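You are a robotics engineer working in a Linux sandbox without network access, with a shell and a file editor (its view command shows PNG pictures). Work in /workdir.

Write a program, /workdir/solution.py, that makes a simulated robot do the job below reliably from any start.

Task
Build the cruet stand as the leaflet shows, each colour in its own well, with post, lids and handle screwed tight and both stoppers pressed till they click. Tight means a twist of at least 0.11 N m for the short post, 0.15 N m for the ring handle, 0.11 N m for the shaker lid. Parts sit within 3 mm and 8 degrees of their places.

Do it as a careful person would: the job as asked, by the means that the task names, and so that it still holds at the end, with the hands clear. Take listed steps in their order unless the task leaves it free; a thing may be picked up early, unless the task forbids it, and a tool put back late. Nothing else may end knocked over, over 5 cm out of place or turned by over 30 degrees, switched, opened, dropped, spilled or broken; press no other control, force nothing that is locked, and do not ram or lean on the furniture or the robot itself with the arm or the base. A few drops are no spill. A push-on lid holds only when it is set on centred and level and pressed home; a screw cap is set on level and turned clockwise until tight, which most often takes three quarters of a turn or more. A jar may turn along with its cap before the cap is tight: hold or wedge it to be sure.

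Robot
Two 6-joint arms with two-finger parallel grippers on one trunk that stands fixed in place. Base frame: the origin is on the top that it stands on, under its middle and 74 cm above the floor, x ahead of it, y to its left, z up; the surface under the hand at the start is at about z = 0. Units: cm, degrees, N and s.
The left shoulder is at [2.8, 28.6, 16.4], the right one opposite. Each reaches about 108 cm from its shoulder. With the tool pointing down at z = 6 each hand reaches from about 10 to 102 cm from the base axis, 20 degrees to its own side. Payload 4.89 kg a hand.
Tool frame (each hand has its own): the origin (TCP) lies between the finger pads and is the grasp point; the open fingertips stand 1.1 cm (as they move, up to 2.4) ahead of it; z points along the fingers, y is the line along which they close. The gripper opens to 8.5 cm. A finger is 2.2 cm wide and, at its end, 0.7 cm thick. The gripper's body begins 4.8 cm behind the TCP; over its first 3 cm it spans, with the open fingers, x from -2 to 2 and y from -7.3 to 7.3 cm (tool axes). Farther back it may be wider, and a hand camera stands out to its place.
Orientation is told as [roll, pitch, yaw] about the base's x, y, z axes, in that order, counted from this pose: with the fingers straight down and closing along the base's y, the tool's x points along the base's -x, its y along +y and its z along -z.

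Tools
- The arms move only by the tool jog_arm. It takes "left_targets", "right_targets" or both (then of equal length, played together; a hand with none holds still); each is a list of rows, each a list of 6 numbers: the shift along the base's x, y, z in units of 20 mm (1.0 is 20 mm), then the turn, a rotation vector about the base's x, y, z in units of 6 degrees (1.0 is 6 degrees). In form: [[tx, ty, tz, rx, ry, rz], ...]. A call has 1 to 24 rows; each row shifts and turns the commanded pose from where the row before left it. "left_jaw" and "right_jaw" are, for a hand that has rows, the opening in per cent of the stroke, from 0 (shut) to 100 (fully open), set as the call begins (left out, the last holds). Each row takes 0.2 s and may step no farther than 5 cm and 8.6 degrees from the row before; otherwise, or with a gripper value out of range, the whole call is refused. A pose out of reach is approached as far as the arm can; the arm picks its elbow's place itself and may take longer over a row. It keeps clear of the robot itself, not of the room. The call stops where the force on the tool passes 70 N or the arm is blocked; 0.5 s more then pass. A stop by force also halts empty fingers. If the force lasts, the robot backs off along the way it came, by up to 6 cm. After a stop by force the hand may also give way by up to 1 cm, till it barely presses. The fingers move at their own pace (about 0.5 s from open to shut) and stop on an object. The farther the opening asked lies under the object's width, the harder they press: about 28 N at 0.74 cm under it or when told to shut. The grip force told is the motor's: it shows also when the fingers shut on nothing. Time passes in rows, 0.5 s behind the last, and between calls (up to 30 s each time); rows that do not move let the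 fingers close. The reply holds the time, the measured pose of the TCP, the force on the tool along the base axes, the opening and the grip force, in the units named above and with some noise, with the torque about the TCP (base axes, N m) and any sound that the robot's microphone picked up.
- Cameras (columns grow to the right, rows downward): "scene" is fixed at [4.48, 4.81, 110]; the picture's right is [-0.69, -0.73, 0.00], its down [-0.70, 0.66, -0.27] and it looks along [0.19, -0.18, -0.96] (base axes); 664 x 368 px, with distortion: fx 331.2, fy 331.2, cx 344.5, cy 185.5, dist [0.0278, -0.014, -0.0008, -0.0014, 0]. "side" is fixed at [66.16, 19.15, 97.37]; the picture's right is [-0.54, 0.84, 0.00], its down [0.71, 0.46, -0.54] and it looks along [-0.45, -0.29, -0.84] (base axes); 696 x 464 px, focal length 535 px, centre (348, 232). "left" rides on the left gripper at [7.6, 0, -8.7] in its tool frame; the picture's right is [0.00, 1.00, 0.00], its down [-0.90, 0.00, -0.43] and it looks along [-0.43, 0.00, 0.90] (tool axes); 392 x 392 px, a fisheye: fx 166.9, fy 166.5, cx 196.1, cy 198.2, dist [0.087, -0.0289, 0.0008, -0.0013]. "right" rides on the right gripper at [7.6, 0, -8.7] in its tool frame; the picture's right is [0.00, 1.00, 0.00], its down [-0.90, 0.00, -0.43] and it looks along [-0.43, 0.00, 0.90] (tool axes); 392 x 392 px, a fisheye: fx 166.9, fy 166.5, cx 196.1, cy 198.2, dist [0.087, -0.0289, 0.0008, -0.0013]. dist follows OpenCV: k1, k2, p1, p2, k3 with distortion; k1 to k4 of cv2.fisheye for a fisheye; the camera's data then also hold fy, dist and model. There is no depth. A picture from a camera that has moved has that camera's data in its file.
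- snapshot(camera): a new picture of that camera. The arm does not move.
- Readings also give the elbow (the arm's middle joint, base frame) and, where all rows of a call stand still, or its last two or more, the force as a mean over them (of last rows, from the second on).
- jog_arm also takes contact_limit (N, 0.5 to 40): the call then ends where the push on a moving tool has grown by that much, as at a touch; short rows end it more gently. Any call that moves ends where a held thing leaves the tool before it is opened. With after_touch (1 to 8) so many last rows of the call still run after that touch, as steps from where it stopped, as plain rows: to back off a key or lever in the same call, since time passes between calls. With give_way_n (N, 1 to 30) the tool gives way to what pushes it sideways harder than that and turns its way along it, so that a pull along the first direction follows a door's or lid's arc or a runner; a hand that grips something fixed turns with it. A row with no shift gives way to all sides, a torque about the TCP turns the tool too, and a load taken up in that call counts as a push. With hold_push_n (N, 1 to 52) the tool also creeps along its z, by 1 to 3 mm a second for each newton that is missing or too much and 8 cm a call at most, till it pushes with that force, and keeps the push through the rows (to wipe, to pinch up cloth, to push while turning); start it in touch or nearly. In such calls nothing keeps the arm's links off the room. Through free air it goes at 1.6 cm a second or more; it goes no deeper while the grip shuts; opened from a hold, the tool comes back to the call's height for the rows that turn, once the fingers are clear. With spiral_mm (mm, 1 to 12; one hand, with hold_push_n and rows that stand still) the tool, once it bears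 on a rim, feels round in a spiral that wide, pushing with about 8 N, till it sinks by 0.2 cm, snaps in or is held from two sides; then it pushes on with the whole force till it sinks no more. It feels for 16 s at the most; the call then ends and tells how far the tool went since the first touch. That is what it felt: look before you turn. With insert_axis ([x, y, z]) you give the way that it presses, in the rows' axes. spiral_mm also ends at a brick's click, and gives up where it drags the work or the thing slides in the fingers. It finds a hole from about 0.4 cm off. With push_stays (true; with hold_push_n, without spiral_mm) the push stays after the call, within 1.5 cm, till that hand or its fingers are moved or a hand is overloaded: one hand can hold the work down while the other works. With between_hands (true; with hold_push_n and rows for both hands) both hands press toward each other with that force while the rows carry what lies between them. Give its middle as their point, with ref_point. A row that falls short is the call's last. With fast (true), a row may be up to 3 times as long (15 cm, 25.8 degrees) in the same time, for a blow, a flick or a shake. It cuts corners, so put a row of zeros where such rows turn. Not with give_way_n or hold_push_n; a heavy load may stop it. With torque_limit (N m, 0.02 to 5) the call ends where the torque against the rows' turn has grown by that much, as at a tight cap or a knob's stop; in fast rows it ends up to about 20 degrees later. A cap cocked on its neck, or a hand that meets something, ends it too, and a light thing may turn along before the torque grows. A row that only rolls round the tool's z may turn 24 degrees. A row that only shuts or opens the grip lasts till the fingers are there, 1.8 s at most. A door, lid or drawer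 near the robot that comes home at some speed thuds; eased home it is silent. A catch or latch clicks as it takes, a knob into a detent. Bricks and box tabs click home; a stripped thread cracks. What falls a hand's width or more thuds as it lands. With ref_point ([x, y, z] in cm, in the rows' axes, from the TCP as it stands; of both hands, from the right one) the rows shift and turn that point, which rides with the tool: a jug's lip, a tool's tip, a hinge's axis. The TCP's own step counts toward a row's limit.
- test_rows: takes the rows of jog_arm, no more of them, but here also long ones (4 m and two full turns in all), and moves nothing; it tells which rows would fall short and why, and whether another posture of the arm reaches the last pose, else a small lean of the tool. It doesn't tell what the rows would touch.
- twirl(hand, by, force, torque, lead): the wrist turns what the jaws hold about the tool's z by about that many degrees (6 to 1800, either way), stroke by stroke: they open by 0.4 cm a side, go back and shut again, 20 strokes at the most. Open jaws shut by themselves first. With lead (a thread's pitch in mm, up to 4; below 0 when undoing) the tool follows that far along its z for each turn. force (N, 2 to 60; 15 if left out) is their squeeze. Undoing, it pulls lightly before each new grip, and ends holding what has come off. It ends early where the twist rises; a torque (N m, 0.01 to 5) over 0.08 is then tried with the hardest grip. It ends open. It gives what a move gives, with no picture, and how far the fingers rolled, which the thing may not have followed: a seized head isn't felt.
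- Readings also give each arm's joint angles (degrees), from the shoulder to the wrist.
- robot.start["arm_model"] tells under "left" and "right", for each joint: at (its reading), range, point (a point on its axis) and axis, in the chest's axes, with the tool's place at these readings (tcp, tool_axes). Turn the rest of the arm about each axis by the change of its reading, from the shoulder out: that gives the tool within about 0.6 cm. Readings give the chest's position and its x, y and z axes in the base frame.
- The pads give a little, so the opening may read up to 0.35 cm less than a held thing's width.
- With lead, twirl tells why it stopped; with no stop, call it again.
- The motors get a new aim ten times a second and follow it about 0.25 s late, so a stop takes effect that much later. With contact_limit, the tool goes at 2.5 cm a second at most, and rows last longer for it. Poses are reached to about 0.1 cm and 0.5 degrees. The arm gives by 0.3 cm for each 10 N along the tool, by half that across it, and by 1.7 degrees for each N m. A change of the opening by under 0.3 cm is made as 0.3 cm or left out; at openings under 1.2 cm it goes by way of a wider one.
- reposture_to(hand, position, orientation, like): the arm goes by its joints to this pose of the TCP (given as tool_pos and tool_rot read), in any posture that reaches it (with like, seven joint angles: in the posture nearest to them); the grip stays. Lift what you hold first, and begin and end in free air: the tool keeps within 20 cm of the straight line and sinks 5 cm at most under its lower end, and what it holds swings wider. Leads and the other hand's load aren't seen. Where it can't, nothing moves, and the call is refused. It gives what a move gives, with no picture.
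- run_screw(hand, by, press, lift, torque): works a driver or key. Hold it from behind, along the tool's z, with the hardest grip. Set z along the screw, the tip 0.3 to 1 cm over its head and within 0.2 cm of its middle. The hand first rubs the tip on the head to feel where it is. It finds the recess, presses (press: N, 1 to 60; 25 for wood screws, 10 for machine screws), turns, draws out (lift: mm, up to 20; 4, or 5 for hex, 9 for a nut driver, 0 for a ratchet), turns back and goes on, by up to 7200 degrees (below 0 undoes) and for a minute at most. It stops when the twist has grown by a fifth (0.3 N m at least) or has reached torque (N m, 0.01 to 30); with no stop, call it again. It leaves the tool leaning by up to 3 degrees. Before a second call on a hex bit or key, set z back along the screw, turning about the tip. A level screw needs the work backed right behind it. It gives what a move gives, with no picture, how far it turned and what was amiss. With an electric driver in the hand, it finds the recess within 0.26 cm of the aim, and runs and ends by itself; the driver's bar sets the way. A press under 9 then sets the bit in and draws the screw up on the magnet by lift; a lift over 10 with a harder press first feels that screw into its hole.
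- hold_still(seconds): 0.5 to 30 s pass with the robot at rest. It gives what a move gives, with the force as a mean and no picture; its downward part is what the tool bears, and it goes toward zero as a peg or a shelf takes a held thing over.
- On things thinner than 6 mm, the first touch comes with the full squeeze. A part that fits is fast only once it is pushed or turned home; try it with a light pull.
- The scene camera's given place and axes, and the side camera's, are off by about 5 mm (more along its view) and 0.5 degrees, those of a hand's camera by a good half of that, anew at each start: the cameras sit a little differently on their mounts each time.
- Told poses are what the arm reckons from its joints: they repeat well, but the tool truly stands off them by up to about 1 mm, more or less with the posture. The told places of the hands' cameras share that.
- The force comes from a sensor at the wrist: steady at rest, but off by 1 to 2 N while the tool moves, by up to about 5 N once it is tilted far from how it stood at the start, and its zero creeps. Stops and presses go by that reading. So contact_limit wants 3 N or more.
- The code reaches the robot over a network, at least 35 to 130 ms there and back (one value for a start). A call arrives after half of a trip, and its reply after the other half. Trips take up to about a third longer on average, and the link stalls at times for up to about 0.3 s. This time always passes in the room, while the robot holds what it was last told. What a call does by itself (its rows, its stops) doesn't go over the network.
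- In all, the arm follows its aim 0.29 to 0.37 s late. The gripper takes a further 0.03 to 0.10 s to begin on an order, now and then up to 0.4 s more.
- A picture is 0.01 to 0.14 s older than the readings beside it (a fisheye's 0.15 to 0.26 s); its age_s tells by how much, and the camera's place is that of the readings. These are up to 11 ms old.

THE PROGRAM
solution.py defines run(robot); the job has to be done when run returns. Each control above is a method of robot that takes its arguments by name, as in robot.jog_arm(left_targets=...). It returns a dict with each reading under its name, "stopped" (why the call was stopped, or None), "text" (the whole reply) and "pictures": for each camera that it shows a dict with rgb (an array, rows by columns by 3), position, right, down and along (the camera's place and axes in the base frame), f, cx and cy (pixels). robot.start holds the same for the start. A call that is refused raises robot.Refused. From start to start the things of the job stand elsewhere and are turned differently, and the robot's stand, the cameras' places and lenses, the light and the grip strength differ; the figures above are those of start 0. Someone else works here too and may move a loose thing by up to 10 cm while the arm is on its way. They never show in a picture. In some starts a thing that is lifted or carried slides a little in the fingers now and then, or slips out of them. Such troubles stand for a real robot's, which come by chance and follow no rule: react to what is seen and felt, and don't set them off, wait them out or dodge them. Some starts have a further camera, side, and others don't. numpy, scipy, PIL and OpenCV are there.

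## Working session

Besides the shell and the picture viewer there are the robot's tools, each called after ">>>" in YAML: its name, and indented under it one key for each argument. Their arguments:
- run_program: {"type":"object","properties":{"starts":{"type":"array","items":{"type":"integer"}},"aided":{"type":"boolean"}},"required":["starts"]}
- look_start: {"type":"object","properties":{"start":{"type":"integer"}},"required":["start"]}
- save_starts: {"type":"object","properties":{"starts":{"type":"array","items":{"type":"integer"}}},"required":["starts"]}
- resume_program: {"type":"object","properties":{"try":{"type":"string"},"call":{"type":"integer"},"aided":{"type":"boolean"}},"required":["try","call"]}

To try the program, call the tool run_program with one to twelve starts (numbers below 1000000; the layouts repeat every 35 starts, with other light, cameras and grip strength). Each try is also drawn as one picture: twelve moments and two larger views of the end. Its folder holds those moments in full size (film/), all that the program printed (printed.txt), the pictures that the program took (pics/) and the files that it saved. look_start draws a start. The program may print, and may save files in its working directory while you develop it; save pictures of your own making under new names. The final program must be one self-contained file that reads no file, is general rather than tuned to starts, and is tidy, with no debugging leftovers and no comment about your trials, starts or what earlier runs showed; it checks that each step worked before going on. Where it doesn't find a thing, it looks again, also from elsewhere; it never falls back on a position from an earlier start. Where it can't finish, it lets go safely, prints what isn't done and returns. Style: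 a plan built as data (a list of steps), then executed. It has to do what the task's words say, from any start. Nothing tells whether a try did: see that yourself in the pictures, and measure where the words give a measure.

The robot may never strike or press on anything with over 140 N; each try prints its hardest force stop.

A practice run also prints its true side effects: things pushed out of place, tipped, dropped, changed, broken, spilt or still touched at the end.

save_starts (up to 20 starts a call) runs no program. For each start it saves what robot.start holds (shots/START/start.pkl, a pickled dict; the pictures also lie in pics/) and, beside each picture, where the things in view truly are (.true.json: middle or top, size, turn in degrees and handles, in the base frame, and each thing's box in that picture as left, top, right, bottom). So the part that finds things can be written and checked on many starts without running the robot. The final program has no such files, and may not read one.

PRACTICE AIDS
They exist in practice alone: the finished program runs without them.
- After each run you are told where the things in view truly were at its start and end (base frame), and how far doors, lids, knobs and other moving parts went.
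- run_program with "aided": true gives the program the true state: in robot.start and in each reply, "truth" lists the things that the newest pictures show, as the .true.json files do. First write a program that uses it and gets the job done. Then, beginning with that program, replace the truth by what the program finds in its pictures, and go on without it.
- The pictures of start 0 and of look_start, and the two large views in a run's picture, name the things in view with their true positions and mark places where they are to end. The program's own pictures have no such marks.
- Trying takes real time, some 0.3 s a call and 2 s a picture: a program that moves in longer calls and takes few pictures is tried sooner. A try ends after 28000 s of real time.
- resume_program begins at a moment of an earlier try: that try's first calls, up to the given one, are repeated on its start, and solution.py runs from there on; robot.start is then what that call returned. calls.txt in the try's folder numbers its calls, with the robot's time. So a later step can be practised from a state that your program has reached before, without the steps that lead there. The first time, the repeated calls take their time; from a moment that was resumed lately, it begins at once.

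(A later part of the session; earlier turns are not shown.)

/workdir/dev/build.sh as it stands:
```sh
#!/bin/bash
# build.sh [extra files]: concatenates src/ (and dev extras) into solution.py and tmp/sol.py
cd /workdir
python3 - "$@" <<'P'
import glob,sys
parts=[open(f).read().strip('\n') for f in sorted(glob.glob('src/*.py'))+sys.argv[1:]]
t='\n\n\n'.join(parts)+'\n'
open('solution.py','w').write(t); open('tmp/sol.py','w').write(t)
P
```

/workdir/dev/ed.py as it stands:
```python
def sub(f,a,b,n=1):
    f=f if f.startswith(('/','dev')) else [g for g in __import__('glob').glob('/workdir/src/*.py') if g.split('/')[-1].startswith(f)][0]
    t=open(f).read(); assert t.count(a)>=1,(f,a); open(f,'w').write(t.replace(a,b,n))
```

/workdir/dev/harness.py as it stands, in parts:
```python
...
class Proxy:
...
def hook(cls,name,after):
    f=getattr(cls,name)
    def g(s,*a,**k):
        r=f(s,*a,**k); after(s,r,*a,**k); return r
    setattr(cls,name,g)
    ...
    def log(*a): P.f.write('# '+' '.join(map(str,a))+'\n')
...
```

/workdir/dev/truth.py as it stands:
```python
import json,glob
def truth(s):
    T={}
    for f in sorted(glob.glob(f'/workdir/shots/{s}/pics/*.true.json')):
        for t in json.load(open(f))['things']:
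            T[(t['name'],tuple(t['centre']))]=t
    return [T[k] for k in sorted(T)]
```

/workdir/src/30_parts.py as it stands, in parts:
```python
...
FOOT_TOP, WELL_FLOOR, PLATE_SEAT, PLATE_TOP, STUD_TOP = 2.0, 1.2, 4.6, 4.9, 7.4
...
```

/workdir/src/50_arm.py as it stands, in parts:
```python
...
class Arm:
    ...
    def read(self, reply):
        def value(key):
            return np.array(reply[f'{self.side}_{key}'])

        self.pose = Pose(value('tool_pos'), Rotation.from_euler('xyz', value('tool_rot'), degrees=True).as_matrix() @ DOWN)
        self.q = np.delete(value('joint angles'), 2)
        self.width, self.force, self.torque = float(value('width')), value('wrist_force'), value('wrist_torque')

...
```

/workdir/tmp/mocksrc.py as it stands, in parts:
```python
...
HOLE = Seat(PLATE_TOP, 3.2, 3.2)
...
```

```bash
cd /workdir && cat src/70_eyes.py src/80_skills.py
```

```text
# ----------------------------------------------------------------------------- looking

LOOKOUTS = ((26, 52), (50, 38), (44, 10), (22, 10), (6, 20))
LARGE = ('leaflet', 'foot', 'block', 'plate', 'vinegar', 'oil')


class Eyes:
    """Finds the things with the hands' cameras and keeps the cell's knowledge of them true."""

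    def __init__(self, cell):
        self.cell, self.things = cell, cell.things
        self.mounts = {arm: Pose([0, 0, 0]) for arm in cell.arms}
        self.calibrated = set()
        self.stand_moved = False

    # -- taking pictures

    def shoot(self, arm, hide_load=True):
        arm.rest()
        picture = self.cell.robot.snapshot(camera=arm.side)['pictures'][arm.side]
        balls, solids = [], TRUNK + self.cell.pedestals
        for each in self.cell.arms:
            own = each is arm
            hand = np.concatenate([finger_balls(each.width), palm_balls(each.width)[:-4 if own else None]])
            balls.append(np.c_[each.pose(hand[:, :3]), hand[:, 3] + 0.15])
            balls.append(each.kin.chain(each.q[None])[2][0, :-8 if own else None] + [0, 0, 0, 0.6])
            if each.load and hide_load:
                solids = solids + [s.moved(each.load_pose) for s in each.load.kind.solids]
        view = View(picture, self.mounts[arm], np.concatenate(balls), solids)
        view.arm = arm
        if self.cell.outline is not None and hide_load:
            view.keep_to(self.cell.outline)
        return view

    def look_from(self, arm, eye):
        """A list with the view down from this place, or an empty one if the arm can't get there."""
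        tilts = (0,) if arm.load else (25, 10)
        poses = [Pose(eye - R @ CAMERA, R) for R in (tool_axes(yaw, tilt) for tilt in tilts for yaw in YAWS)]
        room, q = arm.rate([[pose] for pose in poses], arm.width, cruising=True)
        cost = np.abs(q[:, 0] - arm.q).sum(1) + 80 * (np.arange(len(poses)) // len(YAWS))
        for i in [i for i in np.argsort(cost) if room[i] > 0.3][:3]:
            if arm.travel(poses[i]):
                return [self.shoot(arm)]
        return []

    def first_views(self):
        """Views that need no swing of a shoulder, which could sweep over a part not yet seen."""
        views = []
        for arm in self.cell.arms:
            arm.shift(UP * max(1.0, 34 - arm.pose.p[2]))
        for arm in self.cell.arms:
            swing, mirror = arm.q[0], arm.kin.mirror
            for radius, tilt in ((42, 5), (20, 25)):
                place = arm.kin.base + (heading(swing) * radius + heading(swing + 90) * arm.kin.side) * mirror
                arm.travel(Pose(at_height(place, 33), tool_axes(swing * mirror[1], tilt)))
                views.append(self.shoot(arm))
        return views

    def views_of_table(self, shift=0.0):
        views = []
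        for arm in self.cell.arms:
            arm.other.park(self.cell.parkings(arm.other)[0])
            for x, y in LOOKOUTS:
                views += self.look_from(arm, np.array([x + shift, (shift - y) * arm.kin.mirror[1], 41.0]))
        return views

    def views_round(self, place):
        views = []
        for arm in sorted(self.cell.arms, key=lambda a: np.linalg.norm(place - a.kin.base) + 30 * bool(a.load)):
            if len(views) < 2:
                arm.other.park(self.cell.parkings(arm.other)[0])
                for angle in (60, 180, 300):
                    views += self.look_from(arm, at_height(place + heading(angle) * 9, 37))
        return views

    # -- finding things

    def masks(self, views, *shown):
        return [view.clear_of([t for t in self.things.values() if t not in shown]) for view in views]

    def identify(self, views, things, centre=(35, 0), reach=70):
        """Places these things anew; the one that explains the most of the pictures is placed first."""
        hope, fresh = {}, {}
        for thing in things:
            thing.pose, hope[thing] = None, 1.3 * sum(s.area for s in thing.kind.solids)
        while hope:
            thing = max(hope, key=hope.get)
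            if thing not in fresh:
                masks = self.masks(views)
                fresh[thing] = best_match(views, masks, guesses(views, masks, thing.kind, centre, reach))
                hope[thing] = fresh[thing].gain if fresh[thing] else 0
                continue
            if hope.pop(thing) > 1 and fresh[thing].quality > 0.3:
                thing.pose, fresh = fresh[thing].pose, {}

    def match_again(self, views, thing, reach=1.2, swing=15):
        """Matches the thing, or the whole stand if it is the foot, near its recorded pose."""
        group = self.cell.stand if thing is self.cell.foot else [thing]
        solids = [s.moved(thing.pose.inverse()) for member in group for s in member.solids()]
        figure = Figure(Kind(solids) if len(group) > 1 else thing.kind, thing.pose)
        return best_match(views, self.masks(views, *group), [Match(figure, figure.middle, reach, 0, swing)])

    def survey(self):
        views = self.first_views()
        self.identify(views, [self.things[name] for name in LARGE])
        views += self.views_of_table()
        outline = table_outline(views)
        for view in views:
            view.keep_to(outline)
        self.identify(views, self.things.values())
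        if self.cell.foot.pose is None:
            raise Trouble('the foot is not in sight')
        self.cell.outline, self.cell.wall = outline, outline[:, 0].max()
        self.calibrate()
        for view in views:
            view.camera = view.told @ self.mounts[view.arm]
        for thing in self.loose():
            thing.pose = self.match_again(views, thing).pose

    def loose(self):
        return [t for t in self.things.values() if t.pose is not None and not t.fitted and t.kind is not LEAFLET]

    def search(self):
        """Looks for what is missing: round where it was, then over the whole table."""
        if self.stand_moved:
            self.find_stand()
        for thing in self.cell.missing:
            if thing.pose is None and thing.last is not None:
                near = [t for t in self.cell.missing if t.last is not None and np.linalg.norm(t.last - thing.last) < 25]
                self.identify(self.views_round(thing.last), near, thing.last, 26)
        for shift in (0.0, 5.0):
            if any(thing.kind not in (LEAFLET, BLOCK) for thing in self.cell.missing):
                self.identify(self.views_of_table(shift), self.cell.missing)

    def lose(self, *things):
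        for thing in things:
            if thing.fitted:
                self.stand_moved = True
            else:
                thing.last, thing.pose = thing.pose.p, None
        raise Trouble(f'no longer in its place: {", ".join(thing.name for thing in things)}')

    def check(self, arm, place, part=None, view=None):
        """Makes sure that the things round a place are still there. True if the part was among those seen."""
        view, gone, seen = view or self.shoot(arm), [], []
        for thing in self.loose() + [self.cell.foot]:
            middle = thing.pose(UP * thing.kind.height / 2)
            sight, top = view.camera.p - middle, max(t.top for t in (self.cell.stand if thing.fitted else [thing]))
            if np.linalg.norm((middle - place)[:2]) < 20 and sight[2] > 0.8 * np.hypot(*sight[:2]) and view.camera.p[2] > 1.3 * top + 2:
                match = self.match_again([view], thing)
                drift = np.linalg.norm(match.pose(UP * thing.kind.height / 2) - middle)
                if match.quality < -0.1 or drift > 1.5:
                    gone += [thing] * bool(self.match_again([view], thing, 0, 0).seen > 0.5)
                elif match.quality > 0.25 and match.seen > (0.15 if thing is part else 0.6) and not thing.fitted:
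                    thing.pose = match.pose
                    seen.append(thing)
        if gone:
            self.lose(*gone)
        return part in seen

    def look_over(self, arm, part):
        middle = part.pose(UP * part.kind.height / 2)
        return any(self.check(arm, middle, part, view) for view in self.look_from(arm, at_height(middle, self.cell.cruise + 15)))

    # -- measuring the stand

    def calibrate(self):
        """Finds how each camera sits on its hand, from views of the foot's edges with the wrist turned all round."""
        foot = self.cell.foot
        for arm in [arm for arm in self.cell.arms if arm not in self.calibrated]:
            arm.other.park(self.cell.parkings(arm.other)[0])
            swing, views = arm.joints([Pose(foot.pose.p + UP * 16, DOWN)])[0, 0], []
            for roll, offset in ((-135, [0, 4, 16]), (-45, [5, -4, 20]), (45, [0, -4, 20]), (135, [5, 4, 16])):
                R = tool_axes((np.nan_to_num(swing) - roll) * arm.kin.mirror[1])
                if arm.travel(Pose(foot.pose.p + R @ DOWN @ offset, R)):
                    views.append(self.shoot(arm))
            if len(views) > 2:
                masks = self.masks(views, foot)
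                pose, mount, close = FOOT_RIM.fit(views, masks, foot.pose, mount=self.mounts[arm], reach=1.3)
                if close < 55:
                    self.lose(foot)
                for view in views:
                    view.camera = view.told @ mount
                foot.pose = max(pose, pose.turned(UP, 180), key=lambda p: well_contrast(views, masks, p))
                self.mounts[arm] = mount
                self.calibrated.add(arm)
        if not self.calibrated:
            raise Trouble('no hand gets a close view of the foot')

    def fit_stand(self, views, ignore=0.0):
        """Corrects the stand's pose, if by more than `ignore`, by its upper edges. False if the views don't show them."""
        top, rim = (self.cell.plate, PLATE_RIM) if self.cell.plate.fitted else (self.cell.foot, FOOT_RIM)
        pose, _, close = rim.fit(views, self.masks(views, self.cell.foot, top), top.pose)
        if close > 28 and pose.distance(top.pose) > ignore:
            self.cell.move_stand(top.pose, pose)
        return close > 28

    def measure_stand(self, arm, ignore=0.0):
        view = self.shoot(arm)
        if not self.fit_stand([view], ignore):
            self.lose(self.cell.foot)
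        self.check(arm, self.cell.foot.pose.p, view=view)

    def find_stand(self):
        foot = self.cell.foot
        views = self.views_round(foot.pose.p)
        match = self.match_again(views, foot, 13, 50) if views else None
        if not match or match.quality < 0.4:
            raise Trouble('the stand is not in sight')
        self.cell.move_stand(foot.pose, match.pose)
        self.fit_stand(views)
        self.stand_moved = False

    def measure_plate(self, arm):
        """Corrects how the plate is turned in the fingers."""
        view = self.shoot(arm, hide_load=False)
        pose, _, close = PLATE_RIM.fit([view], [view.free], arm.load_pose, slack=(0.1, 0.1, 0.1, 1, 1, 9))
        if close < 40:
            raise Trouble('the plate does not hang as it was taken')
        arm.hold = arm.pose.inverse() @ arm.load_pose.turned(UP, wrap(pose.yaw - arm.load_pose.yaw))
# ----------------------------------------------------------------------------- handling the parts

HEIGHTS = (0, 2, 5, 9, 14)


def stack(pose, heights=HEIGHTS):
    return [pose.shifted(UP * h) for h in heights]


def ways_to(places, hold, sweep=0):
    """For each place, the tool poses that bring a held part down to it and then turn it clockwise by `sweep`."""
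    tools = [place @ hold.inverse() for place in places]
    return [stack(tool, HEIGHTS[::-2]) + [tool.turned(UP, -a) for a in range(20, sweep + 21, 20) if sweep] for tool in tools]


class Handler:
    """Picks parts up, stands them upright and carries them."""

    def __init__(self, robot):
        self.cell = Cell(robot)
        self.things = self.cell.things
        self.eyes = Eyes(self.cell)

    def reach(self, arm, beside, part, grip, opening):
        """Brings the open fingers round the part, looking on the way. False if the arm can't get there."""
        arm.other.park(beside)
        sure = (part.pose @ grip).R[2, 2] > -0.95 and self.eyes.look_over(arm, part)
        if not arm.travel(arm.lifted(part.pose @ grip, self.cell.cruise, opening), opening, then=[part.pose @ grip]):
            return False
        for floor in (part.top + 1.2, part.top + 0.9):
            sure |= self.eyes.check(arm, part.pose.p, part)
            goal = part.pose @ grip
            if arm.rate([stack(goal)], opening, spare=[part])[0][0] < -0.15:
                raise Trouble(f'no room round the {part.name}')
            arm.descend(arm.lifted(goal, floor, opening))
        if not sure:
            self.eyes.lose(part)
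        arm.descend(goal)
        return True

    def close_on(self, arm, part, hold, width):
        arm.grip(0)
        if abs(arm.width - width) > 0.4:
            arm.grip(max(arm.width, width) + 0.7)
            self.eyes.lose(part)
        arm.load, arm.hold, arm.span, part.pose = part, hold, width, None

    def take_from_above(self, part, suits):
        """Grips an upright part twice, crosswise, which centres it. `suits(arm, hold)` vets the grip."""
        kind, opening = part.kind, part.kind.width + 1.3
        swings = [(yaw, quarter) for yaw in YAWS for quarter in (-90, 90)]
        ways = [stack(part.pose @ kind.top_grip(yaw + quarter))[::-1]
                + [part.pose @ kind.top_grip(yaw + quarter * k / 4) for k in (3, 2, 1)]
                + stack(part.pose @ kind.top_grip(yaw), HEIGHTS[::2]) for yaw, quarter in swings]
        for arm, beside, i in itertools.islice(self.cell.choices(ways, opening, [part]), 60):
            yaw, quarter = swings[i]
            if suits(arm, kind.top_grip(yaw).inverse()) and self.reach(arm, beside, part, kind.top_grip(yaw + quarter), opening):
                arm.grip(0)
                centred = arm.pose.p
                arm.grip(opening - 0.3)
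                arm.roll(quarter)
                across = (centred - arm.pose.p) @ arm.aim.R[:, 0]
                self.close_on(arm, part, Pose([across, 0, arm.pose.p[2]], arm.aim.R.T @ part.pose.R), kind.width)
                return arm
        return None

    def ranked(self, part, grips):
        """Yields (arm, the other arm's posture, grip) for the grips that there is room for, best first."""
        for opening, alike in itertools.groupby(sorted(grips, key=lambda g: (-g.play, g.width)), lambda g: g.opening):
            alike = list(alike)
            ways, costs = [stack(part.pose @ grip.pose) for grip in alike], np.array([grip.cost for grip in alike])
            for arm, beside, i in itertools.islice(self.cell.choices(ways, opening, [part], bonus=costs.min() - costs), 16):
                yield arm, beside, alike[i]

    def take(self, arm, beside, part, grip):
        if not self.reach(arm, beside, part, grip.pose, grip.opening):
            return False
        self.close_on(arm, part, grip.pose.inverse(), grip.width)
        return True

    def resting_poses(self, part, upright):
        """Poses on free spots; lying ones only where a slanted hand can come to stand the part up."""
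        balls = part.balls()
        if upright:
            radius = (np.hypot(balls[:, 0], balls[:, 1]) + balls[:, 3]).max()
            return [Pose(spot, turn(UP, yaw)) for spot in self.cell.free_spots(part, radius) for yaw in YAWS[::2]]
        kind, half = part.kind, (balls[:, 2] + balls[:, 3]).max() / 2
        poses = [on_side(at_height(spot - heading(yaw) * half, kind.axis_height), yaw)
                 for spot in self.cell.free_spots(part, half) for yaw in YAWS[::2]]
        grip = kind.slanted_grip(90, 90 if kind is HANDLE else 50, 0.3, False)
        ways = [stack(pose @ grip, HEIGHTS[::2]) for pose in poses]
        room = np.max([arm.rate(ways, kind.width + 1.3, beside=PARKED[0], spare=[part])[0] for arm in self.cell.arms], 0)
        return [pose for pose, r in zip(poses, room) if r > 0.3] or poses

    def move_aside(self, part):
        """Takes the part by any grip that fits and puts it on a free spot, upright if it can. False if none fits."""
        every = part.kind.grips(part.upright)
        for upright, grips in ((True, [g for g in every if g.erects]), (False, every * (not part.upright))):
            places = self.resting_poses(part, upright) if grips else []
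            for arm, beside, grip in self.ranked(part, grips if places else []):
                room, _ = arm.rate(ways_to(places, grip.pose.inverse()), grip.width + 1.3, beside=beside, spare=[part])
                if room.max() > 0.1 and self.take(arm, beside, part, grip):
                    self.put_down(arm, places)
                    return True
        return False

    def clear_round(self, place, but=None):
        """Moves away the loose part that stands most in the way of a hand at this place."""
        def nearness(thing):
            return min(solid.distance(place + UP * 4) for solid in thing.solids())

        others = sorted((t for t in self.eyes.loose() if t is not but and t.kind is not BLOCK), key=nearness)
        if not any(self.move_aside(thing) for thing in others if nearness(thing) < 16):
            raise Trouble('there is no room for the hand')

    def carry(self, arm, places, sweep=0):
        """Carries the load to where it hangs over the best of the places; returns that place."""
        part, opening = arm.load, arm.span + 1.0
        arm.rise()
        ways = ways_to(places, arm.hold, sweep)
        bonus = np.array([-0.004 * np.linalg.norm(place.p - places[0].p) for place in places])
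        for _, beside, i in itertools.islice(self.cell.choices(ways, opening, arms=[arm], bonus=bonus), 12):
            arm.other.park(beside)
            tool = arm.tool_for(places[i])
            if arm.travel(arm.lifted(tool.shifted(UP * 3), self.cell.cruise, arm.width), then=[tool]):
                return places[i]
        raise Trouble(f'no way to carry the {part.name}')

    def put_down(self, arm, places):
        part = arm.load
        place = self.carry(arm, places)
        self.eyes.check(arm, place.p)
        arm.descend(arm.tool_for(place).shifted(UP * 2.0))
        if not arm.touch(3.0, force=3.5):
            raise Trouble(f'the {part.name} did not meet the table')
        part.pose, arm.load = place, None
        arm.grip(arm.span + 1.3)
        arm.shift(-arm.pose.R[:, 2] * 2.5, pace=1.2)
        arm.rise()
        self.eyes.check(arm, place.p, part)

    def fetch(self, part, places, sweep=0):
        """Ends with the part hanging centred in a hand that can bring it to one of the places."""
        def suits(arm, hold):
            ways = ways_to(places, hold, sweep)
            return next(self.cell.choices(ways, part.kind.width + 1.0, [part], [arm]), None) is not None

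        take = self.take_handle if part.kind is HANDLE else self.take_from_above
        for _ in range(6):
            if not any(suits(arm, part.kind.top_grip(yaw).inverse()) for arm in self.cell.arms for yaw in YAWS[::len(places)]):
                self.clear_round(places[0].p)
            elif part.upright != (part.kind is HANDLE) and (arm := take(part, suits)):
                return arm
            elif not self.move_aside(part):
                self.clear_round(part.pose(UP * part.kind.height / 2), but=part)
        raise Trouble(f'could not get hold of the {part.name}')

    def meetings(self, giver, grip):
        """Places in the air where the other hand can take the upright handle by its ring, best first."""
        taker = giver.other
        held = [Pose([x, y, self.cell.cruise + 2], turn(UP, yaw)) for x in (28, 34, 40) for y in (-14, 0, 14) for yaw in YAWS]
        back = Pose([0, 0, -6])
        room, q = giver.rate([[h @ grip, h @ grip @ back] for h in held], 2.5, beside=PARKED[0], cruising=True)
        options = [(i, held[i] @ HANDLE.top_grip(yaw)) for i in np.nonzero(room > 0.3)[0] for yaw in (0, 180)]
        if not options:
            return []
        beside = np.repeat([q[i, 0] for i, _ in options], 2, axis=0)
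        other, _ = taker.rate([stack(pose, (0, 7)) for _, pose in options], 2.5, beside=beside)
        score = [min(room[i], r, 3.0) - 0.01 * np.linalg.norm(held[i].p[:2] - [34, 0]) for (i, _), r in zip(options, other)]
        return [(held[options[k][0]], options[k][1]) for k in np.argsort(score)[::-1][:6] if other[k] > 0]

    def hand_over(self, giver):
        """The other hand takes the handle from above by its ring."""
        part, taker = giver.load, giver.other
        giver.rise()
        for held, ring in self.meetings(giver, giver.hold.inverse()):
            if not giver.travel(giver.tool_for(held)):
                continue
            giver.settle(giver.tool_for(held))
            if taker.travel(ring.shifted(UP * 7), 2.6, then=[ring]):
                taker.descend(ring)
                taker.grip(0)
                if abs(taker.width - HANDLE.width) > 0.3:
                    taker.grip(2.6)
                    raise Trouble('the fingers did not find the ring')
                taker.load, taker.hold, taker.span = part, taker.pose.inverse() @ giver.load_pose, HANDLE.width
                giver.load = giver.hold = None
                giver.grip(2.6)
                giver.shift(-giver.pose.R[:, 2] * 6)
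                return taker
        raise Trouble('the hands find no place to meet')

    def take_handle(self, part, suits):
        """One hand lifts the lying handle, the other takes it over."""
        takers = [arm for arm in self.cell.arms if suits(arm, HANDLE.top_grip(0).inverse())]
        grips = [grip for grip in HANDLE.grips(False) if grip.pose([0, 0, 2.4])[2] < HANDLE.top]
        for arm, beside, grip in self.ranked(part, grips):
            if arm.other in takers and self.meetings(arm, grip.pose) and self.take(arm, beside, part, grip):
                return self.hand_over(arm)
        return None
```

```bash
cd /workdir && cat src/85_fitting.py src/90_plan.py dev/harness.py dev/mock.py
```

```text
# ----------------------------------------------------------------------------- fitting the parts

AROUND = np.concatenate([[[0, 0, 0]], circle(0, 0, 0.13, 0, 60), circle(0, 0, 0.26, 0, 36), circle(0, 0, 0.4, 0, 30)])

MISS = 0.6


@dataclass
class Seat:
    """Heights of a part's lower end: on the rim if it misses, set on, and home. Of a thread also its pitch,
    the twist that counts as tight, and the turn and the opening of the fingers for one stroke."""
    rim: float
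    rest: float
    home: float
    pitch: float = 0.0
    twist: float = 0.0
    stroke: int = 0
    opening: float = 0.0


POST_SEAT = Seat(3.2, 2.33, FOOT_TOP, 0.125, 0.11, 120, 2.8)
PLATE_ON_POST = Seat(STUD_TOP, PLATE_SEAT, PLATE_SEAT)
HOLE = Seat(PLATE_TOP, 3.2, 3.2)
WELL = Seat(FOOT_TOP, WELL_FLOOR, WELL_FLOOR)
LID_SEAT = Seat(8.2, 7.65, 7.2, 0.3, 0.11, 120, 4.3)
NECK = Seat(13.0, 11.85, 11.7)
HANDLE_SEAT = Seat(STUD_TOP, 6.72, 6.4, 0.09, 0.15, 180, 5.8)


class Builder(Handler):
    """The actions of the plan."""

    def spot(self, well, frame=None):
        """Where a well, or else the middle of the stand, is; as the plate has it, once that is on."""
        frame = frame or (self.cell.plate if self.cell.plate.fitted else self.cell.foot)
        return frame.pose([*WELLS.get(well, (0, 0))[:2], 0])

    def bring(self, part, well, seat):
        """Fetches the part and holds it over its place on the stand. Returns the arm and the part's aim."""
        def places():
            yaws = [0.0] if part.kind is PLATE else YAWS
            return [Pose(at_height(self.spot(well), seat.home), self.cell.foot.pose.R @ turn(UP, yaw)) for yaw in yaws]

        arm = self.fetch(part, places(), seat.stroke)
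        if part.kind is PLATE:
            self.look_past_plate(arm)
        place = self.carry(arm, places(), seat.stroke)
        if part.kind is PLATE:
            self.eyes.measure_plate(arm)
        else:
            self.eyes.measure_stand(arm)
        return arm, Pose(at_height(self.spot(well), seat.home), place.R)

    def look_past_plate(self, arm):
        """Measures the foot from beside it, since the plate in the hand hides what is right below."""
        R = arm.tool_for(self.cell.foot.pose).R
        arm.rise()
        for yaw in (0, 30, -30, 60, -60, 90, -90, 135, -135, 180):
            axes = turn(UP, yaw) @ R
            beside = arm.lifted(Pose(self.cell.foot.pose.p - axes[:, 0] * 19, axes), self.cell.cruise + 3, arm.width)
            if arm.rate([[beside]], arm.width, cruising=True)[0][0] > 0 and arm.travel(beside):
                return self.eyes.measure_stand(arm, ignore=0.25)
        raise Trouble('no view of the foot past the plate')

    def probe(self, arm, aim, seat, offset, clear=0.35):
        """Lowers the load beside the aim till it touches. Returns the height of its lower end."""
        arm.settle(arm.tool_for(Pose(at_height(aim.p + offset, seat.rim + clear), aim.R)))
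        arm.touch(seat.rim + clear + 0.3 - seat.rest)
        return arm.load_pose.p[2]

    def gauge(self, arm, aim, seat):
        """Misses the seat on purpose: the height of the touch tells how far the load has slid in the fingers."""
        across = aim.R @ arm.hold.R[1] * MISS
        offset = min(across, -across, key=lambda d: np.linalg.norm(aim.p + d - self.spot(None)))
        arm.descend(arm.tool_for(Pose(at_height(aim.p + offset, seat.rim + 1.5), aim.R)))
        height = self.probe(arm, aim, seat, offset, 1.1)
        if height > seat.rim + 0.12:
            arm.slid(height - seat.rim)
        return height

    def feel_in(self, arm, aim, seat, height=None):
        """Lowers the load past the rim of its seat, trying round the aim while it meets that rim."""
        height, offsets = height or self.gauge(arm, aim, seat), list(AROUND)
        while not seat.rest - 0.25 < height < 0.45 * seat.rim + 0.55 * seat.rest:
            if not offsets:
                raise Trouble(f'the {arm.load.name} does not go in')
            arm.shift(UP * max(seat.rim + 0.35 - arm.load_pose.p[2], 0))
            height = self.probe(arm, aim, seat, offsets.pop(0))
            if height > seat.rim + 0.2:
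                arm.slid(height - seat.rim)
                offsets = list(AROUND)

    def join(self, arm, height):
        """The load is a piece of the stand from now on, though the fingers are still shut on it."""
        part, pose = arm.load, arm.load_pose
        part.pose, part.fitted = Pose(at_height(pose.p, height), turn(UP, pose.yaw)), True
        arm.load = arm.hold = None
        self.cell.cruise = max(self.cell.cruise, min(height + part.kind.height, 15.2) + 1.5)

    def set_on(self, part, well, seat):
        """Ends with the part on its seat and a hand shut on it, which is returned."""
        if part.fitted:
            return self.regrip(part, seat)
        arm, aim = self.bring(part, well, seat)
        self.feel_in(arm, aim, seat)
        self.join(arm, seat.home)
        return arm

    def regrip(self, part, seat):
        def grip(i):
            return part.pose.shifted(UP * (seat.rest - seat.home)) @ part.kind.top_grip(YAWS[i])

        opening = part.kind.width + 1.2
        ways = ways_to([grip(i) for i in range(len(YAWS))], Pose([0, 0, 0]), seat.stroke)
        for arm, beside, i in itertools.islice(self.cell.choices(ways, opening, [part]), 12):
            arm.other.park(beside)
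            if arm.travel(arm.lifted(grip(i), self.cell.cruise, opening), opening, then=[grip(i)]):
                self.eyes.measure_stand(arm)
                arm.descend(grip(i))
                arm.grip(0)
                return arm
        raise Trouble(f'no hand gets at the {part.name}')

    # -- threads

    def twist(self, arm):
        """The torque about the tool's axis that opposes a clockwise turn."""
        return -arm.torque @ arm.pose.R[:, 2]

    def screw(self, arm, seat, strokes):
        """Grips and grips again for so many clockwise strokes; yields the turn that is left of the present one."""
        start, turns = arm.aim, (seat.rest - seat.home) / seat.pitch
        for k in range(strokes):
            if k:
                arm.grip(seat.opening)
                arm.roll(-seat.stroke)
                arm.go(start.shifted(-UP * seat.pitch * min(k * seat.stroke / 360, turns)))
                arm.grip(0)
            arm.shift(-UP * 0.15, rest=1)
            while (left := seat.stroke - wrap(start.yaw - arm.aim.yaw - 90) - 90) > 1.5:
                yield left
            arm.shift(UP * 0.15)

    def screw_tight(self, arm, part, seat, creep):
        """Screws the part down till the twist rises, then creeps on till it is well over the twist asked."""
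        idle, readings, seated = self.twist(arm), [], False
        needed = 360 * (seat.rest - seat.home) / seat.pitch
        for left in self.screw(arm, seat, int(1.3 * needed / seat.stroke) + 4):
            if not seated:
                seated = arm.roll(left, 8, seat.pitch * left / 360, torque_limit=0.8 * seat.twist)
                continue
            arm.roll(creep, creep / 2)
            readings.append(self.twist(arm) - idle)
            best = max(np.median(readings[k:k + 3]) for k in range(len(readings) - 2)) if len(readings) > 2 else 0
            if best > 1.7 * seat.twist or (best > 1.25 * seat.twist and len(readings) > 24):
                arm.grip(part.kind.width + 1.3)
                return best
            if len(readings) > 40:
                readings, seated = [], False
        raise Trouble(f'the {part.name} does not get tight')

    def press_on(self, arm, top, force):
        """Sets the shut fingertips on top of what was just let go, and presses. Returns the height of that top."""
        arm.go(Pose(at_height(arm.aim.p, top + fingertip(0) + 0.8), arm.aim.R), 1.5)
        arm.grip(0)
        idle = arm.force[2]
        if not arm.touch(1.8):
            raise Trouble('the fingertips met nothing')
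        met, self.cell.heard = arm.pose.p[2] - fingertip(0), ''
        for _ in range(12):
            if arm.force[2] - idle > force - 2 or 'heard: snap' in self.cell.heard:
                break
            arm.shift(-UP * min(0.03 * (force - arm.force[2] + idle), 0.3), pace=0.15)
        return met

    # -- the steps

    def look_round(self):
        self.eyes.survey()

    def free_shoulders(self):
        """Moves a cruet away that stands where a shoulder would sweep over it."""
        for cruet in (self.things['vinegar'], self.things['oil']):
            if cruet.pose is not None and cruet.upright and self.cell.from_shoulders(cruet.pose.p) < 24.5:
                self.move_aside(cruet)

    def screw_post(self, post):
        arm = self.set_on(post, None, POST_SEAT)
        self.screw_tight(arm, post, POST_SEAT, 5)
        arm.rise()

    def lay_plate(self, plate):
        arm, aim = self.bring(plate, None, PLATE_ON_POST)
        self.feel_in(arm, Pose(aim.p, self.cell.foot.pose.R), PLATE_ON_POST)
        self.join(arm, PLATE_SEAT)
        plate.pose = self.cell.foot.pose.shifted(UP * PLATE_SEAT)
        arm.grip(PLATE.width + 1.0)
        arm.rise()

    def stand_in_well(self, vessel):
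        arm, aim = self.bring(vessel, vessel.name, WELL)
        self.feel_in(arm, aim, HOLE)
        self.feel_in(arm, Pose(self.spot(vessel.name, self.cell.foot), aim.R), WELL, HOLE.rest)
        self.join(arm, WELL_FLOOR)
        arm.grip(vessel.kind.width + 1.0)
        arm.rise()

    def screw_lid(self, lid, shaker):
        """Runs the lid down in the fingers, then tightens it under the fingertips, whose push keeps the shaker from turning."""
        seat = LID_SEAT
        arm = self.set_on(lid, shaker.name, seat)
        start = arm.aim
        for left in self.screw(arm, seat, 5):
            if arm.roll(left, 12, seat.pitch * left / 360, torque_limit=0.15):
                break
        arm.grip(seat.opening)
        for force in (48, 52, 56, 56):
            arm.go(start.shifted(UP * 2.6))
            idle, readings = self.twist(arm), []
            top = self.press_on(arm, seat.rest + LID.height, force)
            for _ in range(6):
                arm.roll(15, 5)
                readings.append(self.twist(arm) - idle)
            print(top, np.round(readings, 2))
            arm.shift(UP * 3, pace=0.6)
            if np.median(readings[-4:]) > 1.25 * seat.twist and top < seat.home + LID.height + 0.2:
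                return arm.rise()
        raise Trouble(f'the {lid.name} does not get tight')

    def press_stopper(self, stopper, cruet):
        arm = self.set_on(stopper, cruet.name, NECK)
        arm.grip(STOPPER.width + 1.0)
        self.press_on(arm, NECK.rest + STOPPER.height, 42)
        arm.shift(UP * 4, pace=0.8)
        if 'heard: snap' not in self.cell.heard:
            raise Trouble(f'the {stopper.name} did not click')

    def screw_handle(self, handle):
        arm = self.set_on(handle, None, HANDLE_SEAT)
        self.screw_tight(arm, handle, HANDLE_SEAT, 2)
        arm.rise(8)

    def withdraw(self):
        for arm in self.cell.arms:
            arm.rise()
            arm.park(self.cell.parkings(arm)[0])

    def recover(self):
        """Gets the hands clear and empty, and finds what has gone missing."""
        for arm in self.cell.arms:
            if not arm.load and arm.force[2] > 8:
                arm.shift(UP * 0.03 * arm.force[2])
            if not arm.load and arm.width > 0.3:
                arm.grip(min(arm.width + 0.8, STROKE))
            arm.rise(3)
        self.eyes.search()
        for arm in self.cell.arms:
            if arm.load:
                self.put_down(arm, self.resting_poses(arm.load, arm.load.kind is not HANDLE))
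# ----------------------------------------------------------------------------- the job

@dataclass
class Step:
    aim: str
    action: object
    parts: tuple = ()


PLAN = [
    Step('find the parts', Builder.look_round),
    Step('make room for the shoulders', Builder.free_shoulders),
    Step('screw the post onto the foot', Builder.screw_post, ('post',)),
    Step('lay the guard plate on the post', Builder.lay_plate, ('plate',)),
    Step('stand the cup in its well', Builder.stand_in_well, ('cup',)),
    Step('stand the pepper shaker in its well', Builder.stand_in_well, ('pepper',)),
    Step('stand the salt shaker in its well', Builder.stand_in_well, ('salt',)),
    Step('screw a lid onto the pepper shaker', Builder.screw_lid, ('lid 1', 'pepper')),
    Step('screw a lid onto the salt shaker', Builder.screw_lid, ('lid 2', 'salt')),
    Step('stand the vinegar cruet in its well', Builder.stand_in_well, ('vinegar',)),
    Step('stand the oil cruet in its well', Builder.stand_in_well, ('oil',)),
    Step('press a stopper into the vinegar cruet', Builder.press_stopper, ('stopper 1', 'vinegar')),
    Step('press a stopper into the oil cruet', Builder.press_stopper, ('stopper 2', 'oil')),
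    Step('screw the ring handle onto the post', Builder.screw_handle, ('handle',)),
    Step('take the hands away', Builder.withdraw),
]
ATTEMPTS = 6


def carry_out(builder, step):
    """True once the step has worked."""
    parts = [builder.things[name] for name in step.parts]
    for attempt in range(ATTEMPTS):
        try:
            if attempt or any(part.pose is None for part in parts):
                builder.recover()
            if any(part.pose is None for part in parts):
                raise Trouble('a part is nowhere in sight')
            step.action(builder, *parts)
            return True
        except Trouble as trouble:
            print(f'{step.aim}: {trouble}')
    return False


def run(robot):
    builder = Builder(robot)
    for number, step in enumerate(PLAN):
        if not carry_out(builder, step):
            print('Not done:', '; '.join(rest.aim for rest in PLAN[number:]))
            return
    print('The cruet stand is built.')
# ---- dev harness
import os,json,pickle,time,sys
exec(open('/workdir/dev/aid.py').read().split('def take_truth')[0])
np.set_printoptions(precision=2,suppress=True,linewidth=170)
CFG=json.load(open('/workdir/tmp/cfg.json'))
class Proxy:
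    def __init__(s,robot,n=0): s.r=robot; s.n=n; s.start=robot.start; s.Refused=robot.Refused; s.truth={}; s.clock=0; s.f=open('trace.txt','w',buffering=1); s.last=None; s.B=None; s.e=None
    def __getattr__(s,name):
        f=getattr(s.r,name)
        def call(**kw):
            s.n+=1; r=f(**kw); s.clock=r.get('clock',s.clock)
            if name=='snapshot': s.last=r.get('truth'); s.on_snap(r,kw)
            if name=='jog_arm':
                h='left' if 'left_targets' in kw else 'right'
                ex=['TOUCH' if 'changed by as' in l else l[-110:] for l in r['text'].split('\n') if not l.startswith(('left','right','chest','clock','stops so far'))]
                st=[]; fr=sys._getframe(2)
                while fr and len(st)<8 and fr.f_code.co_name!='carry_out': st.append(fr.f_code.co_name); fr=fr.f_back
                s.f.write(f"{s.n} {s.clock:.0f} {'<'.join([x for x in st[1:] if x not in('go','shift','g')][:3])} {h[0]} {r[h+'_tool_pos']} {r[h+'_tool_rot']} w{r[h+'_width']} F{r[h+'_wrist_force']} T{r[h+'_wrist_torque']} {ex or ''}\n")
                B=s.B; arm=B and B.cell.arms[h=='right']
                if arm and arm.load and CFG.get('watch') and 'truth' in r:
                    s.n+=1; s.last=s.r.snapshot(camera=h)['truth']; arm.read(r); e=true_of(s,arm.load,arm.load_pose,True)
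                    if s.e is None or s.e[0] is not arm.load: s.e=(arm.load,np.zeros(4))
                    if e is not None: e[:3]=(e[:3]@arm.pose.R).round(1)
                    if e is None or s.e[1] is None or np.abs(e-s.e[1])[:3].max()>.3 or abs(e[3]-s.e[1][3])>2.5:
                        if e is not None or s.e[1] is not None: print('   SLIDE',s.n,'t%.0f'%s.clock,arm.load.name,[x for x in st[1:] if x not in('go','shift','g')][:2],'z%.1f'%arm.pose.p[2],'w',arm.width,s.e[1],'->',e)
                        s.e=(arm.load,e)
                elif arm and not arm.load and not arm.other.load: s.e=None
                for l in ex:
                    if 'heard' in l and 'snap' not in l: print('   ',s.n,l)
            return r
        return call
    def on_snap(s,r,kw):
        fr=sys._getframe(3); s.f.write(f"{s.n} snap {kw['camera']} {fr.f_code.co_name}\n")
def true_of(P,th,pose,raw=False):
    n=th.name.split()[0]; L=[t for t in (P.last or []) if TRUE_NAMES.get(t['name'])==n]
    if not L or pose is None: return None
    c=pose(UP*th.kind.height/2); t=min(L,key=lambda t:np.linalg.norm(c-t['centre']))
    if raw: return np.r_[np.array(t['centre'])-c,t['tilt']-np.degrees(np.arccos(np.clip(pose.R[2,2],-1,1)))].round(1)
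    return f"{th.name} err{c-np.array(t['centre'])} tilt{t['tilt']} dyaw{wrap(pose.yaw-t['yaw']):.0f}"
def pk(p): return None if p is None else (p.p,p.R)
def up(p): return None if p is None else Pose(*p)
def dump(B):
    c=B.cell
    return dict(things={n:{k:(pk(v) if k=='pose' else v) for k,v in vars(t).items() if k not in('kind','name')} for n,t in B.things.items()},outline=c.outline,wall=c.wall,cruise=c.cruise,
        mounts=[pk(B.eyes.mounts[a]) for a in c.arms],cal=[a in B.eyes.calibrated for a in c.arms],model=c.robot.start['arm_model'])
def restore(B,D):
    c=B.cell; c.outline,c.wall,c.cruise=D['outline'],D['wall'],D['cruise']
    for n,d in D['things'].items():
        for k,v in d.items(): setattr(B.things[n],k,up(v) if k=='pose' else v)
    for a,m,k in zip(c.arms,D['mounts'],D['cal']):
        B.eyes.mounts[a]=up(m)
        if k: B.eyes.calibrated.add(a)
def hook(cls,name,after):
    f=getattr(cls,name)
    def g(s,*a,**k):
        r=f(s,*a,**k); after(s,r,*a,**k); return r
    setattr(cls,name,g)
_carry_out,_run=carry_out,run
def run(robot):
    global Builder,carry_out,PLAN
    first=0; D=None; P=Proxy(robot)
    if 'arm_model' not in robot.start or robot.start['clock']>0:
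        t,first=CFG['resume']; D=pickle.load(open(f'/workdir/runs/{t}/state{first}.pkl','rb')); P.n=D['n']; robot.start['arm_model']=D['model']
    def log(*a): P.f.write('# '+' '.join(map(str,a))+'\n')
    def shot(s,v,arm,*a,**k):
        if P.last:
            for e in s.cell.arms:
                if e.load: log('inhand',true_of(P,e.load,e.load_pose))
    hook(Eyes,'shoot',shot)
    hook(Arm,'rest',lambda a,r: np.linalg.norm(a.aim.p-a.pose.p)>.13 and log('AIMOFF',a.aim.p-a.pose.p))
    hook(Eyes,'check',lambda s,r,arm,place,part=None,view=None: part and log('check',r,true_of(P,part,part.pose)))
    hook(Eyes,'match_again',lambda s,m,views,th,*a: log('  match',th.name,'q%.2f s%.2f'%(m.quality,m.seen),(m.pose.p-th.pose.p)[:2]) if m.quality<.45 or np.linalg.norm(m.pose.p-th.pose.p)>.5 else 0)
    hook(Rim,'fit',lambda s,r,views,masks,pose,**k: log('rim',len(views),r[0].p-pose.p,'dyaw %.1f close %d'%(wrap(r[0].yaw-pose.yaw),r[2])))
    hook(Eyes,'measure_stand',lambda s,r,arm,**k: log('stand',true_of(P,s.cell.foot,s.cell.foot.pose),true_of(P,s.cell.plate,s.cell.plate.pose)))
    hook(Builder,'screw_tight',lambda s,r,*a: print('    twist',r))
    hook(Arm,'slid',lambda a,r,d: print('    slid',P.n,a.load.name,'%.2f'%d))
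    init=Builder.__init__
    def binit(s,r):
        init(s,r); P.B=s
        if D: restore(s,D)
    Builder.__init__=binit
    full=PLAN; PLAN=full[first:CFG.get('stop',99)]; marks=[]
    def carry_out(b,step):
        k=full.index(step); d=dump(b); d['n']=P.n; pickle.dump(d,open(f'state{k}.pkl','wb')); log('STEP',k,step.aim); marks.append(f'{k}:{P.n}')
        return _carry_out(b,step)
    t0=time.time()
    try: _run(P)
    finally: print('calls',*marks,'end',P.n,'robot %d s real %d s'%(P.clock,time.time()-t0))
"""Offline dry run of the planner: mock.py first last [seed] [-v]"""
import sys,pickle,time,os
os.environ['OPENBLAS_NUM_THREADS']='1'
sys.path[:0]=['/workdir/dev']
import glob
open('/workdir/tmp/mocksrc.py','w').write(SRC:='\n'.join(open(f).read() for f in sorted(glob.glob('/workdir/src/*.py'))).replace('        room[ok] = np.min(gaps, 0)','        room[ok] = np.min(gaps, 0); self.gaps=np.array(gaps)'))
exec(compile(SRC,'/workdir/tmp/mocksrc.py','exec'))
TERMS='slack fingers palm links palmlow wristlow ped1 ped2 other self1 self2 cruise hand'.split()
def why(arm,poses,opening,**k):
    q=poses if isinstance(poses,np.ndarray) else arm.joints(poses); r=arm.room(q,opening,**k)
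    if r.min()<-.5 and arm.kin.slack(q).min()<1: return 'slack %.0f'%arm.kin.slack(q).min()
    g=arm.gaps.min(1); i=g.argmin(); s=f'{TERMS[i]} {g[i]:.1f}'
    if i in(1,2,3,12):
        p,R_,L=arm.kin.chain(q); b={1:carried(finger_balls(opening),p,R_),3:L}.get(i); b=carried(palm_balls(opening),p,R_) if b is None else b
        d={n:clearance(b,t.solids()).min() for n,t in arm.cell.things.items() if t.pose is not None and not(i==1 and t in k.get('spare',()))}; d['trunk']=clearance(b,TRUNK).min(); d['wall']=clearance(b,arm.cell.solids()[3:4]).min()
        s+=' '+min(d,key=d.get)
    return s
exec(open('/workdir/dev/aid.py').read().split('def take_truth')[0])
from truth import truth
np.set_printoptions(precision=1,suppress=True,linewidth=170)
V='-v' in sys.argv
LOG=[]
class R:
    Refused=KeyError
    def __init__(s,k): s.start=pickle.load(open(f'/workdir/shots/{k}/start.pkl','rb'))
def jog(s,poses,opening=None,**o):
    if opening is not None: s.width=opening
    if poses:
        s.aim=s.pose=poses[-1]; s.q=s.joints([s.pose])[0]
        assert np.isfinite(s.q).all(),'out of reach'
    if s.load: s.width=s.span
    return False
Arm.jog=jog; Arm.accepted=lambda *a:True
def touch(s,depth,*a,**k):
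    if s.load: s.shift(-UP*max(0,depth-1))
    return True
Arm.touch=touch
def close_on(s,arm,part,hold,w):
    arm.load,arm.hold,part.pose=part,hold,None; arm.width=arm.span=w
Handler.close_on=close_on
_grip=Arm.grip
def grip(s,o):
    _grip(s,o)
    if o==0 and s.other.load and s.other.load.kind is HANDLE: s.width=HANDLE.width
Arm.grip=grip
_pd=Handler.put_down
def put_down(s,arm,places):
    p=arm.load; _pd(s,arm,places); LOG.append(f"{p.name}>{arm.side[0]}{'U' if p.upright else 'L'}{'e'*int(abs(arm.span-p.kind.width)>.1)}({p.pose.p[0]:.0f},{p.pose.p[1]:.0f})")
Handler.put_down=put_down
class FakeView: pass
Eyes.shoot=lambda s,arm,**k:FakeView()
Eyes.check=lambda *a,**k:True
Eyes.measure_stand=Eyes.measure_plate=lambda *a,**k:None
def feel_in(s,arm,aim,seat,*a): arm.go(arm.tool_for(Pose(at_height(aim.p,seat.rest),aim.R)))
Builder.feel_in=feel_in
def screw(s,*a): return iter(())
Builder.screw=screw; Builder.screw_tight=lambda *a:1
def press_on(s,arm,top,*a): s.cell.heard='heard: snap'; s.n=0; return top-.45
Builder.press_on=press_on
def twist(s,arm): s.n=getattr(s,'n',0)+1; return 0.2*(getattr(s,'t',0) and 1)
def lid(s,lid,shaker): arm=s.set_on(lid,shaker.name,LID_SEAT); arm.grip(4.3); arm.rise()
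for st in PLAN:
    if st.action is Builder.screw_lid: st.action=lid
def setup(cell,k,seed):
    T=truth(k); cnt={}
    for t in T:
        n=TRUE_NAMES.get(t['name'])
        if n in('lid','stopper'): cnt[n]=cnt.get(n,0)+1; n=f'{n} {cnt[n]}'
        if t['tilt']>45 and n in('oil','salt'): t['yaw']+=-90 if k==22 else 90
        if n in cell.things: cell.things[n].pose=true_pose(t)
    ys=[t.pose.p[1] for t in cell.things.values() if t.pose]; w=cell.things['leaflet'].pose.p[0]+21
    y0,y1=min(min(ys)-10,-50),max(max(ys)+10,50)
    cell.outline=np.array([[-10,y0],[w,y0],[w,y1],[-10,y1]],float); cell.wall=w
    rng=np.random.default_rng(seed*100+k)
    for t in cell.things.values():
        if not seed or t.pose is None or t.kind in(LEAFLET,BLOCK) or rng.random()>.3: continue
        for _ in range(20):
            P=t.pose.shifted(heading(rng.uniform(0,360))*rng.uniform(3,10))
            if t.kind.rolls and rng.random()<.4: P=on_side(at_height(P.p,t.kind.axis_height),rng.uniform(0,360))
            pts=np.concatenate([s.moved(P).skin(0) for s in t.kind.solids])
            if min(s.distance(pts).min() for s in cell.solids([t])+cell.pedestals)>1 and min(s.moved(P).distance(np.array([o.pose.p for o in cell.solids([t])])).min() for s in t.kind.solids)>1 and inside(cell.outline,pts).min()>1: t.pose=P; break
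def one(k,seed,stop=99):
    LOG.clear(); B=Builder(R(k)); t0=time.time()
    def survey():
        c=B.cell
        for arm in c.arms: arm.shift(UP*max(1.0,34-arm.pose.p[2]))
        setup(c,k,seed); n=len(B.eyes.views_of_table())
        if n<8: LOG.append(f'views{n}')
        miss=[t.name for t in c.missing]
        if miss: LOG.append(f'missing{miss}')
    B.eyes.survey=survey; B.eyes.search=lambda:None
    res='ok'
    import io,contextlib
    out=io.StringIO()
    for i,step in enumerate(PLAN):
        if i==stop: return B
        if any(B.things[n].pose is None for n in step.parts): continue
        with contextlib.redirect_stdout(out): good=carry_out(B,step)
        if not good: res=f'FAIL {i}'; break
    msgs=list(dict.fromkeys(l.split(': ',1)[-1] for l in out.getvalue().splitlines()))
    extra=[x for x in LOG if not (x.startswith(('post','stopper')) and 'U(' in x and sum(y.split('>')[0]==x.split('>')[0] for y in LOG)==1)]
    if res!='ok' or msgs or V or len(extra)>5: print(k,seed,res,'%ds'%(time.time()-t0),' '.join(extra[:9]),msgs or '',flush=True)
    return B,res
if __name__=='__main__':
    a=[x for x in sys.argv[1:] if x!='-v']
    ks=range(int(a[0]),int(a[1])+1); seed=int(a[2]) if len(a)>2 else 0
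    import multiprocessing as mp
    def f(k):
        try: return one(k,seed)[1]
        except Exception as e:
            import traceback; print(k,'CRASH',traceback.format_exc()[-400:]); return 'crash'
    with mp.Pool(2) as p: r=p.map(f,ks,1)
    print('ok',r.count('ok'),'of',len(r))
```

```bash
cd /workdir && python3 - <<'E'
import sys; sys.path.insert(0,'dev')
from ed import sub
sub('85','''        while not seat.rest - 0.25 < height < 0.45 * seat.rim + 0.55 * seat.rest:''','''        floor = WELL_FLOOR if seat is HOLE else seat.rest - 0.25
        while not floor < height < 0.45 * seat.rim + 0.55 * seat.rest:''')
sub('85','''            print(top, np.round(readings, 2))
''','')
s=open('dev/harness.py').read()
s=s.replace("""    hook(Arm,'slid',""","""    hook(Builder,'press_on',lambda s,r,*a: log('press top %.2f'%r))
    hook(Arm,'slid',""")
open('dev/harness.py','w').write(s)
E
dev/build.sh dev/harness.py; (python3 dev/mock.py 0 34 > tmp/mock0.txt 2>&1 &) ; cat tmp/cfg.json
```

```text
{"watch":1,"resume":["036_start0",12]}
```

>>> run_program:
  starts: [0]
  aided: true

```text
start 0: the program ran to its end; ended at 1474 s after 1195 calls; force stops 0; side effects: none; picture: runs/040_start0/film.png
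truly, at the start (base frame, cm): cruet stand foot middle [32.1, -7.8, 1.6], turned -88.0 degrees; guard plate middle [33.3, -38.1, 0.9], turned 91.0 degrees; oil cruet middle [26.3, -52.3, 5.9], turned -41.0 degrees; vinegar cruet middle [18.0, 11.3, 5.9], turned -11.0 degrees; salt shaker middle [43.6, -21.8, 3.5], turned 21.0 degrees; pepper shaker middle [49.0, 5.9, 3.5], turned -46.0 degrees; toothpick cup middle [11.5, -24.4, 3.1], turned -57.0 degrees; short post middle [19.1, -9.9, 0.9], turned -156.0 degrees; ring handle middle [34.3, 7.9, 0.6], turned 60.0 degrees; shaker lid middle [42.2, -6.1, 0.9], turned 79.0 degrees; shaker lid middle [42.7, 1.4, 0.9], turned -152.0 degrees; cruet stopper middle [47.8, -6.2, 1.3], turned -176.0 degrees; cruet stopper middle [18.7, 2.6, 1.3], turned 33.0 degrees; leaflet middle [64.4, -3.1, 13.3], turned -87.0 degrees; parts block middle [43.0, 18.5, 1.2], turned -90.0 degrees
truly, at the end (base frame, cm): cruet stand foot middle [32.1, -7.7, 1.6], turned -88.0 degrees; guard plate middle [32.0, -7.7, 5.5], turned -88.0 degrees; oil cruet middle [34.1, -2.2, 7.1], turned 6.0 degrees; vinegar cruet middle [34.5, -12.8, 7.1], turned 5.0 degrees; salt shaker middle [28.3, -4.5, 4.7], turned -117.0 degrees; pepper shaker middle [28.5, -10.9, 4.7], turned 174.0 degrees; toothpick cup middle [36.2, -7.5, 4.3], turned -87.0 degrees; short post middle [32.1, -7.7, 4.7], turned 95.0 degrees; ring handle middle [32.1, -7.7, 13.7], turned 100.0 degrees; shaker lid middle [28.5, -10.9, 8.1], turned -157.0 degrees; shaker lid middle [28.3, -4.5, 8.1], turned -21.0 degrees; cruet stopper middle [34.5, -12.8, 13.4], turned -82.0 degrees; cruet stopper middle [34.1, -2.2, 13.4], turned -16.0 degrees
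    twist 0.19027210963556818
    slid 302 plate 0.24
   SLIDE 542 t658 lid 1 ['descend', 'gauge'] z12.4 w 3.25 [0. 0. 0. 0.] -> [ 0.   0.  -0.4 -0.3]
press a stopper into the oil cruet: the right hand met something on its way down
   SLIDE 1052 t1278 handle ['rise', 'hand_over'] z19.4 w 0.0 [0. 0. 0. 0.] -> [-7.1 -1.4 16.7  1.6]
    1052 heard: thud
screw the ring handle onto the post: the handle has slipped out of the fingers
    twist 0.26254962577813445
The cruet stand is built.
calls 0:0 1:100 2:133 3:263 4:310 5:389 6:432 7:489 8:633 9:720 10:773 11:816 12:920 13:1040 14:1191 end 1195 robot 1473 s real 971 s
```

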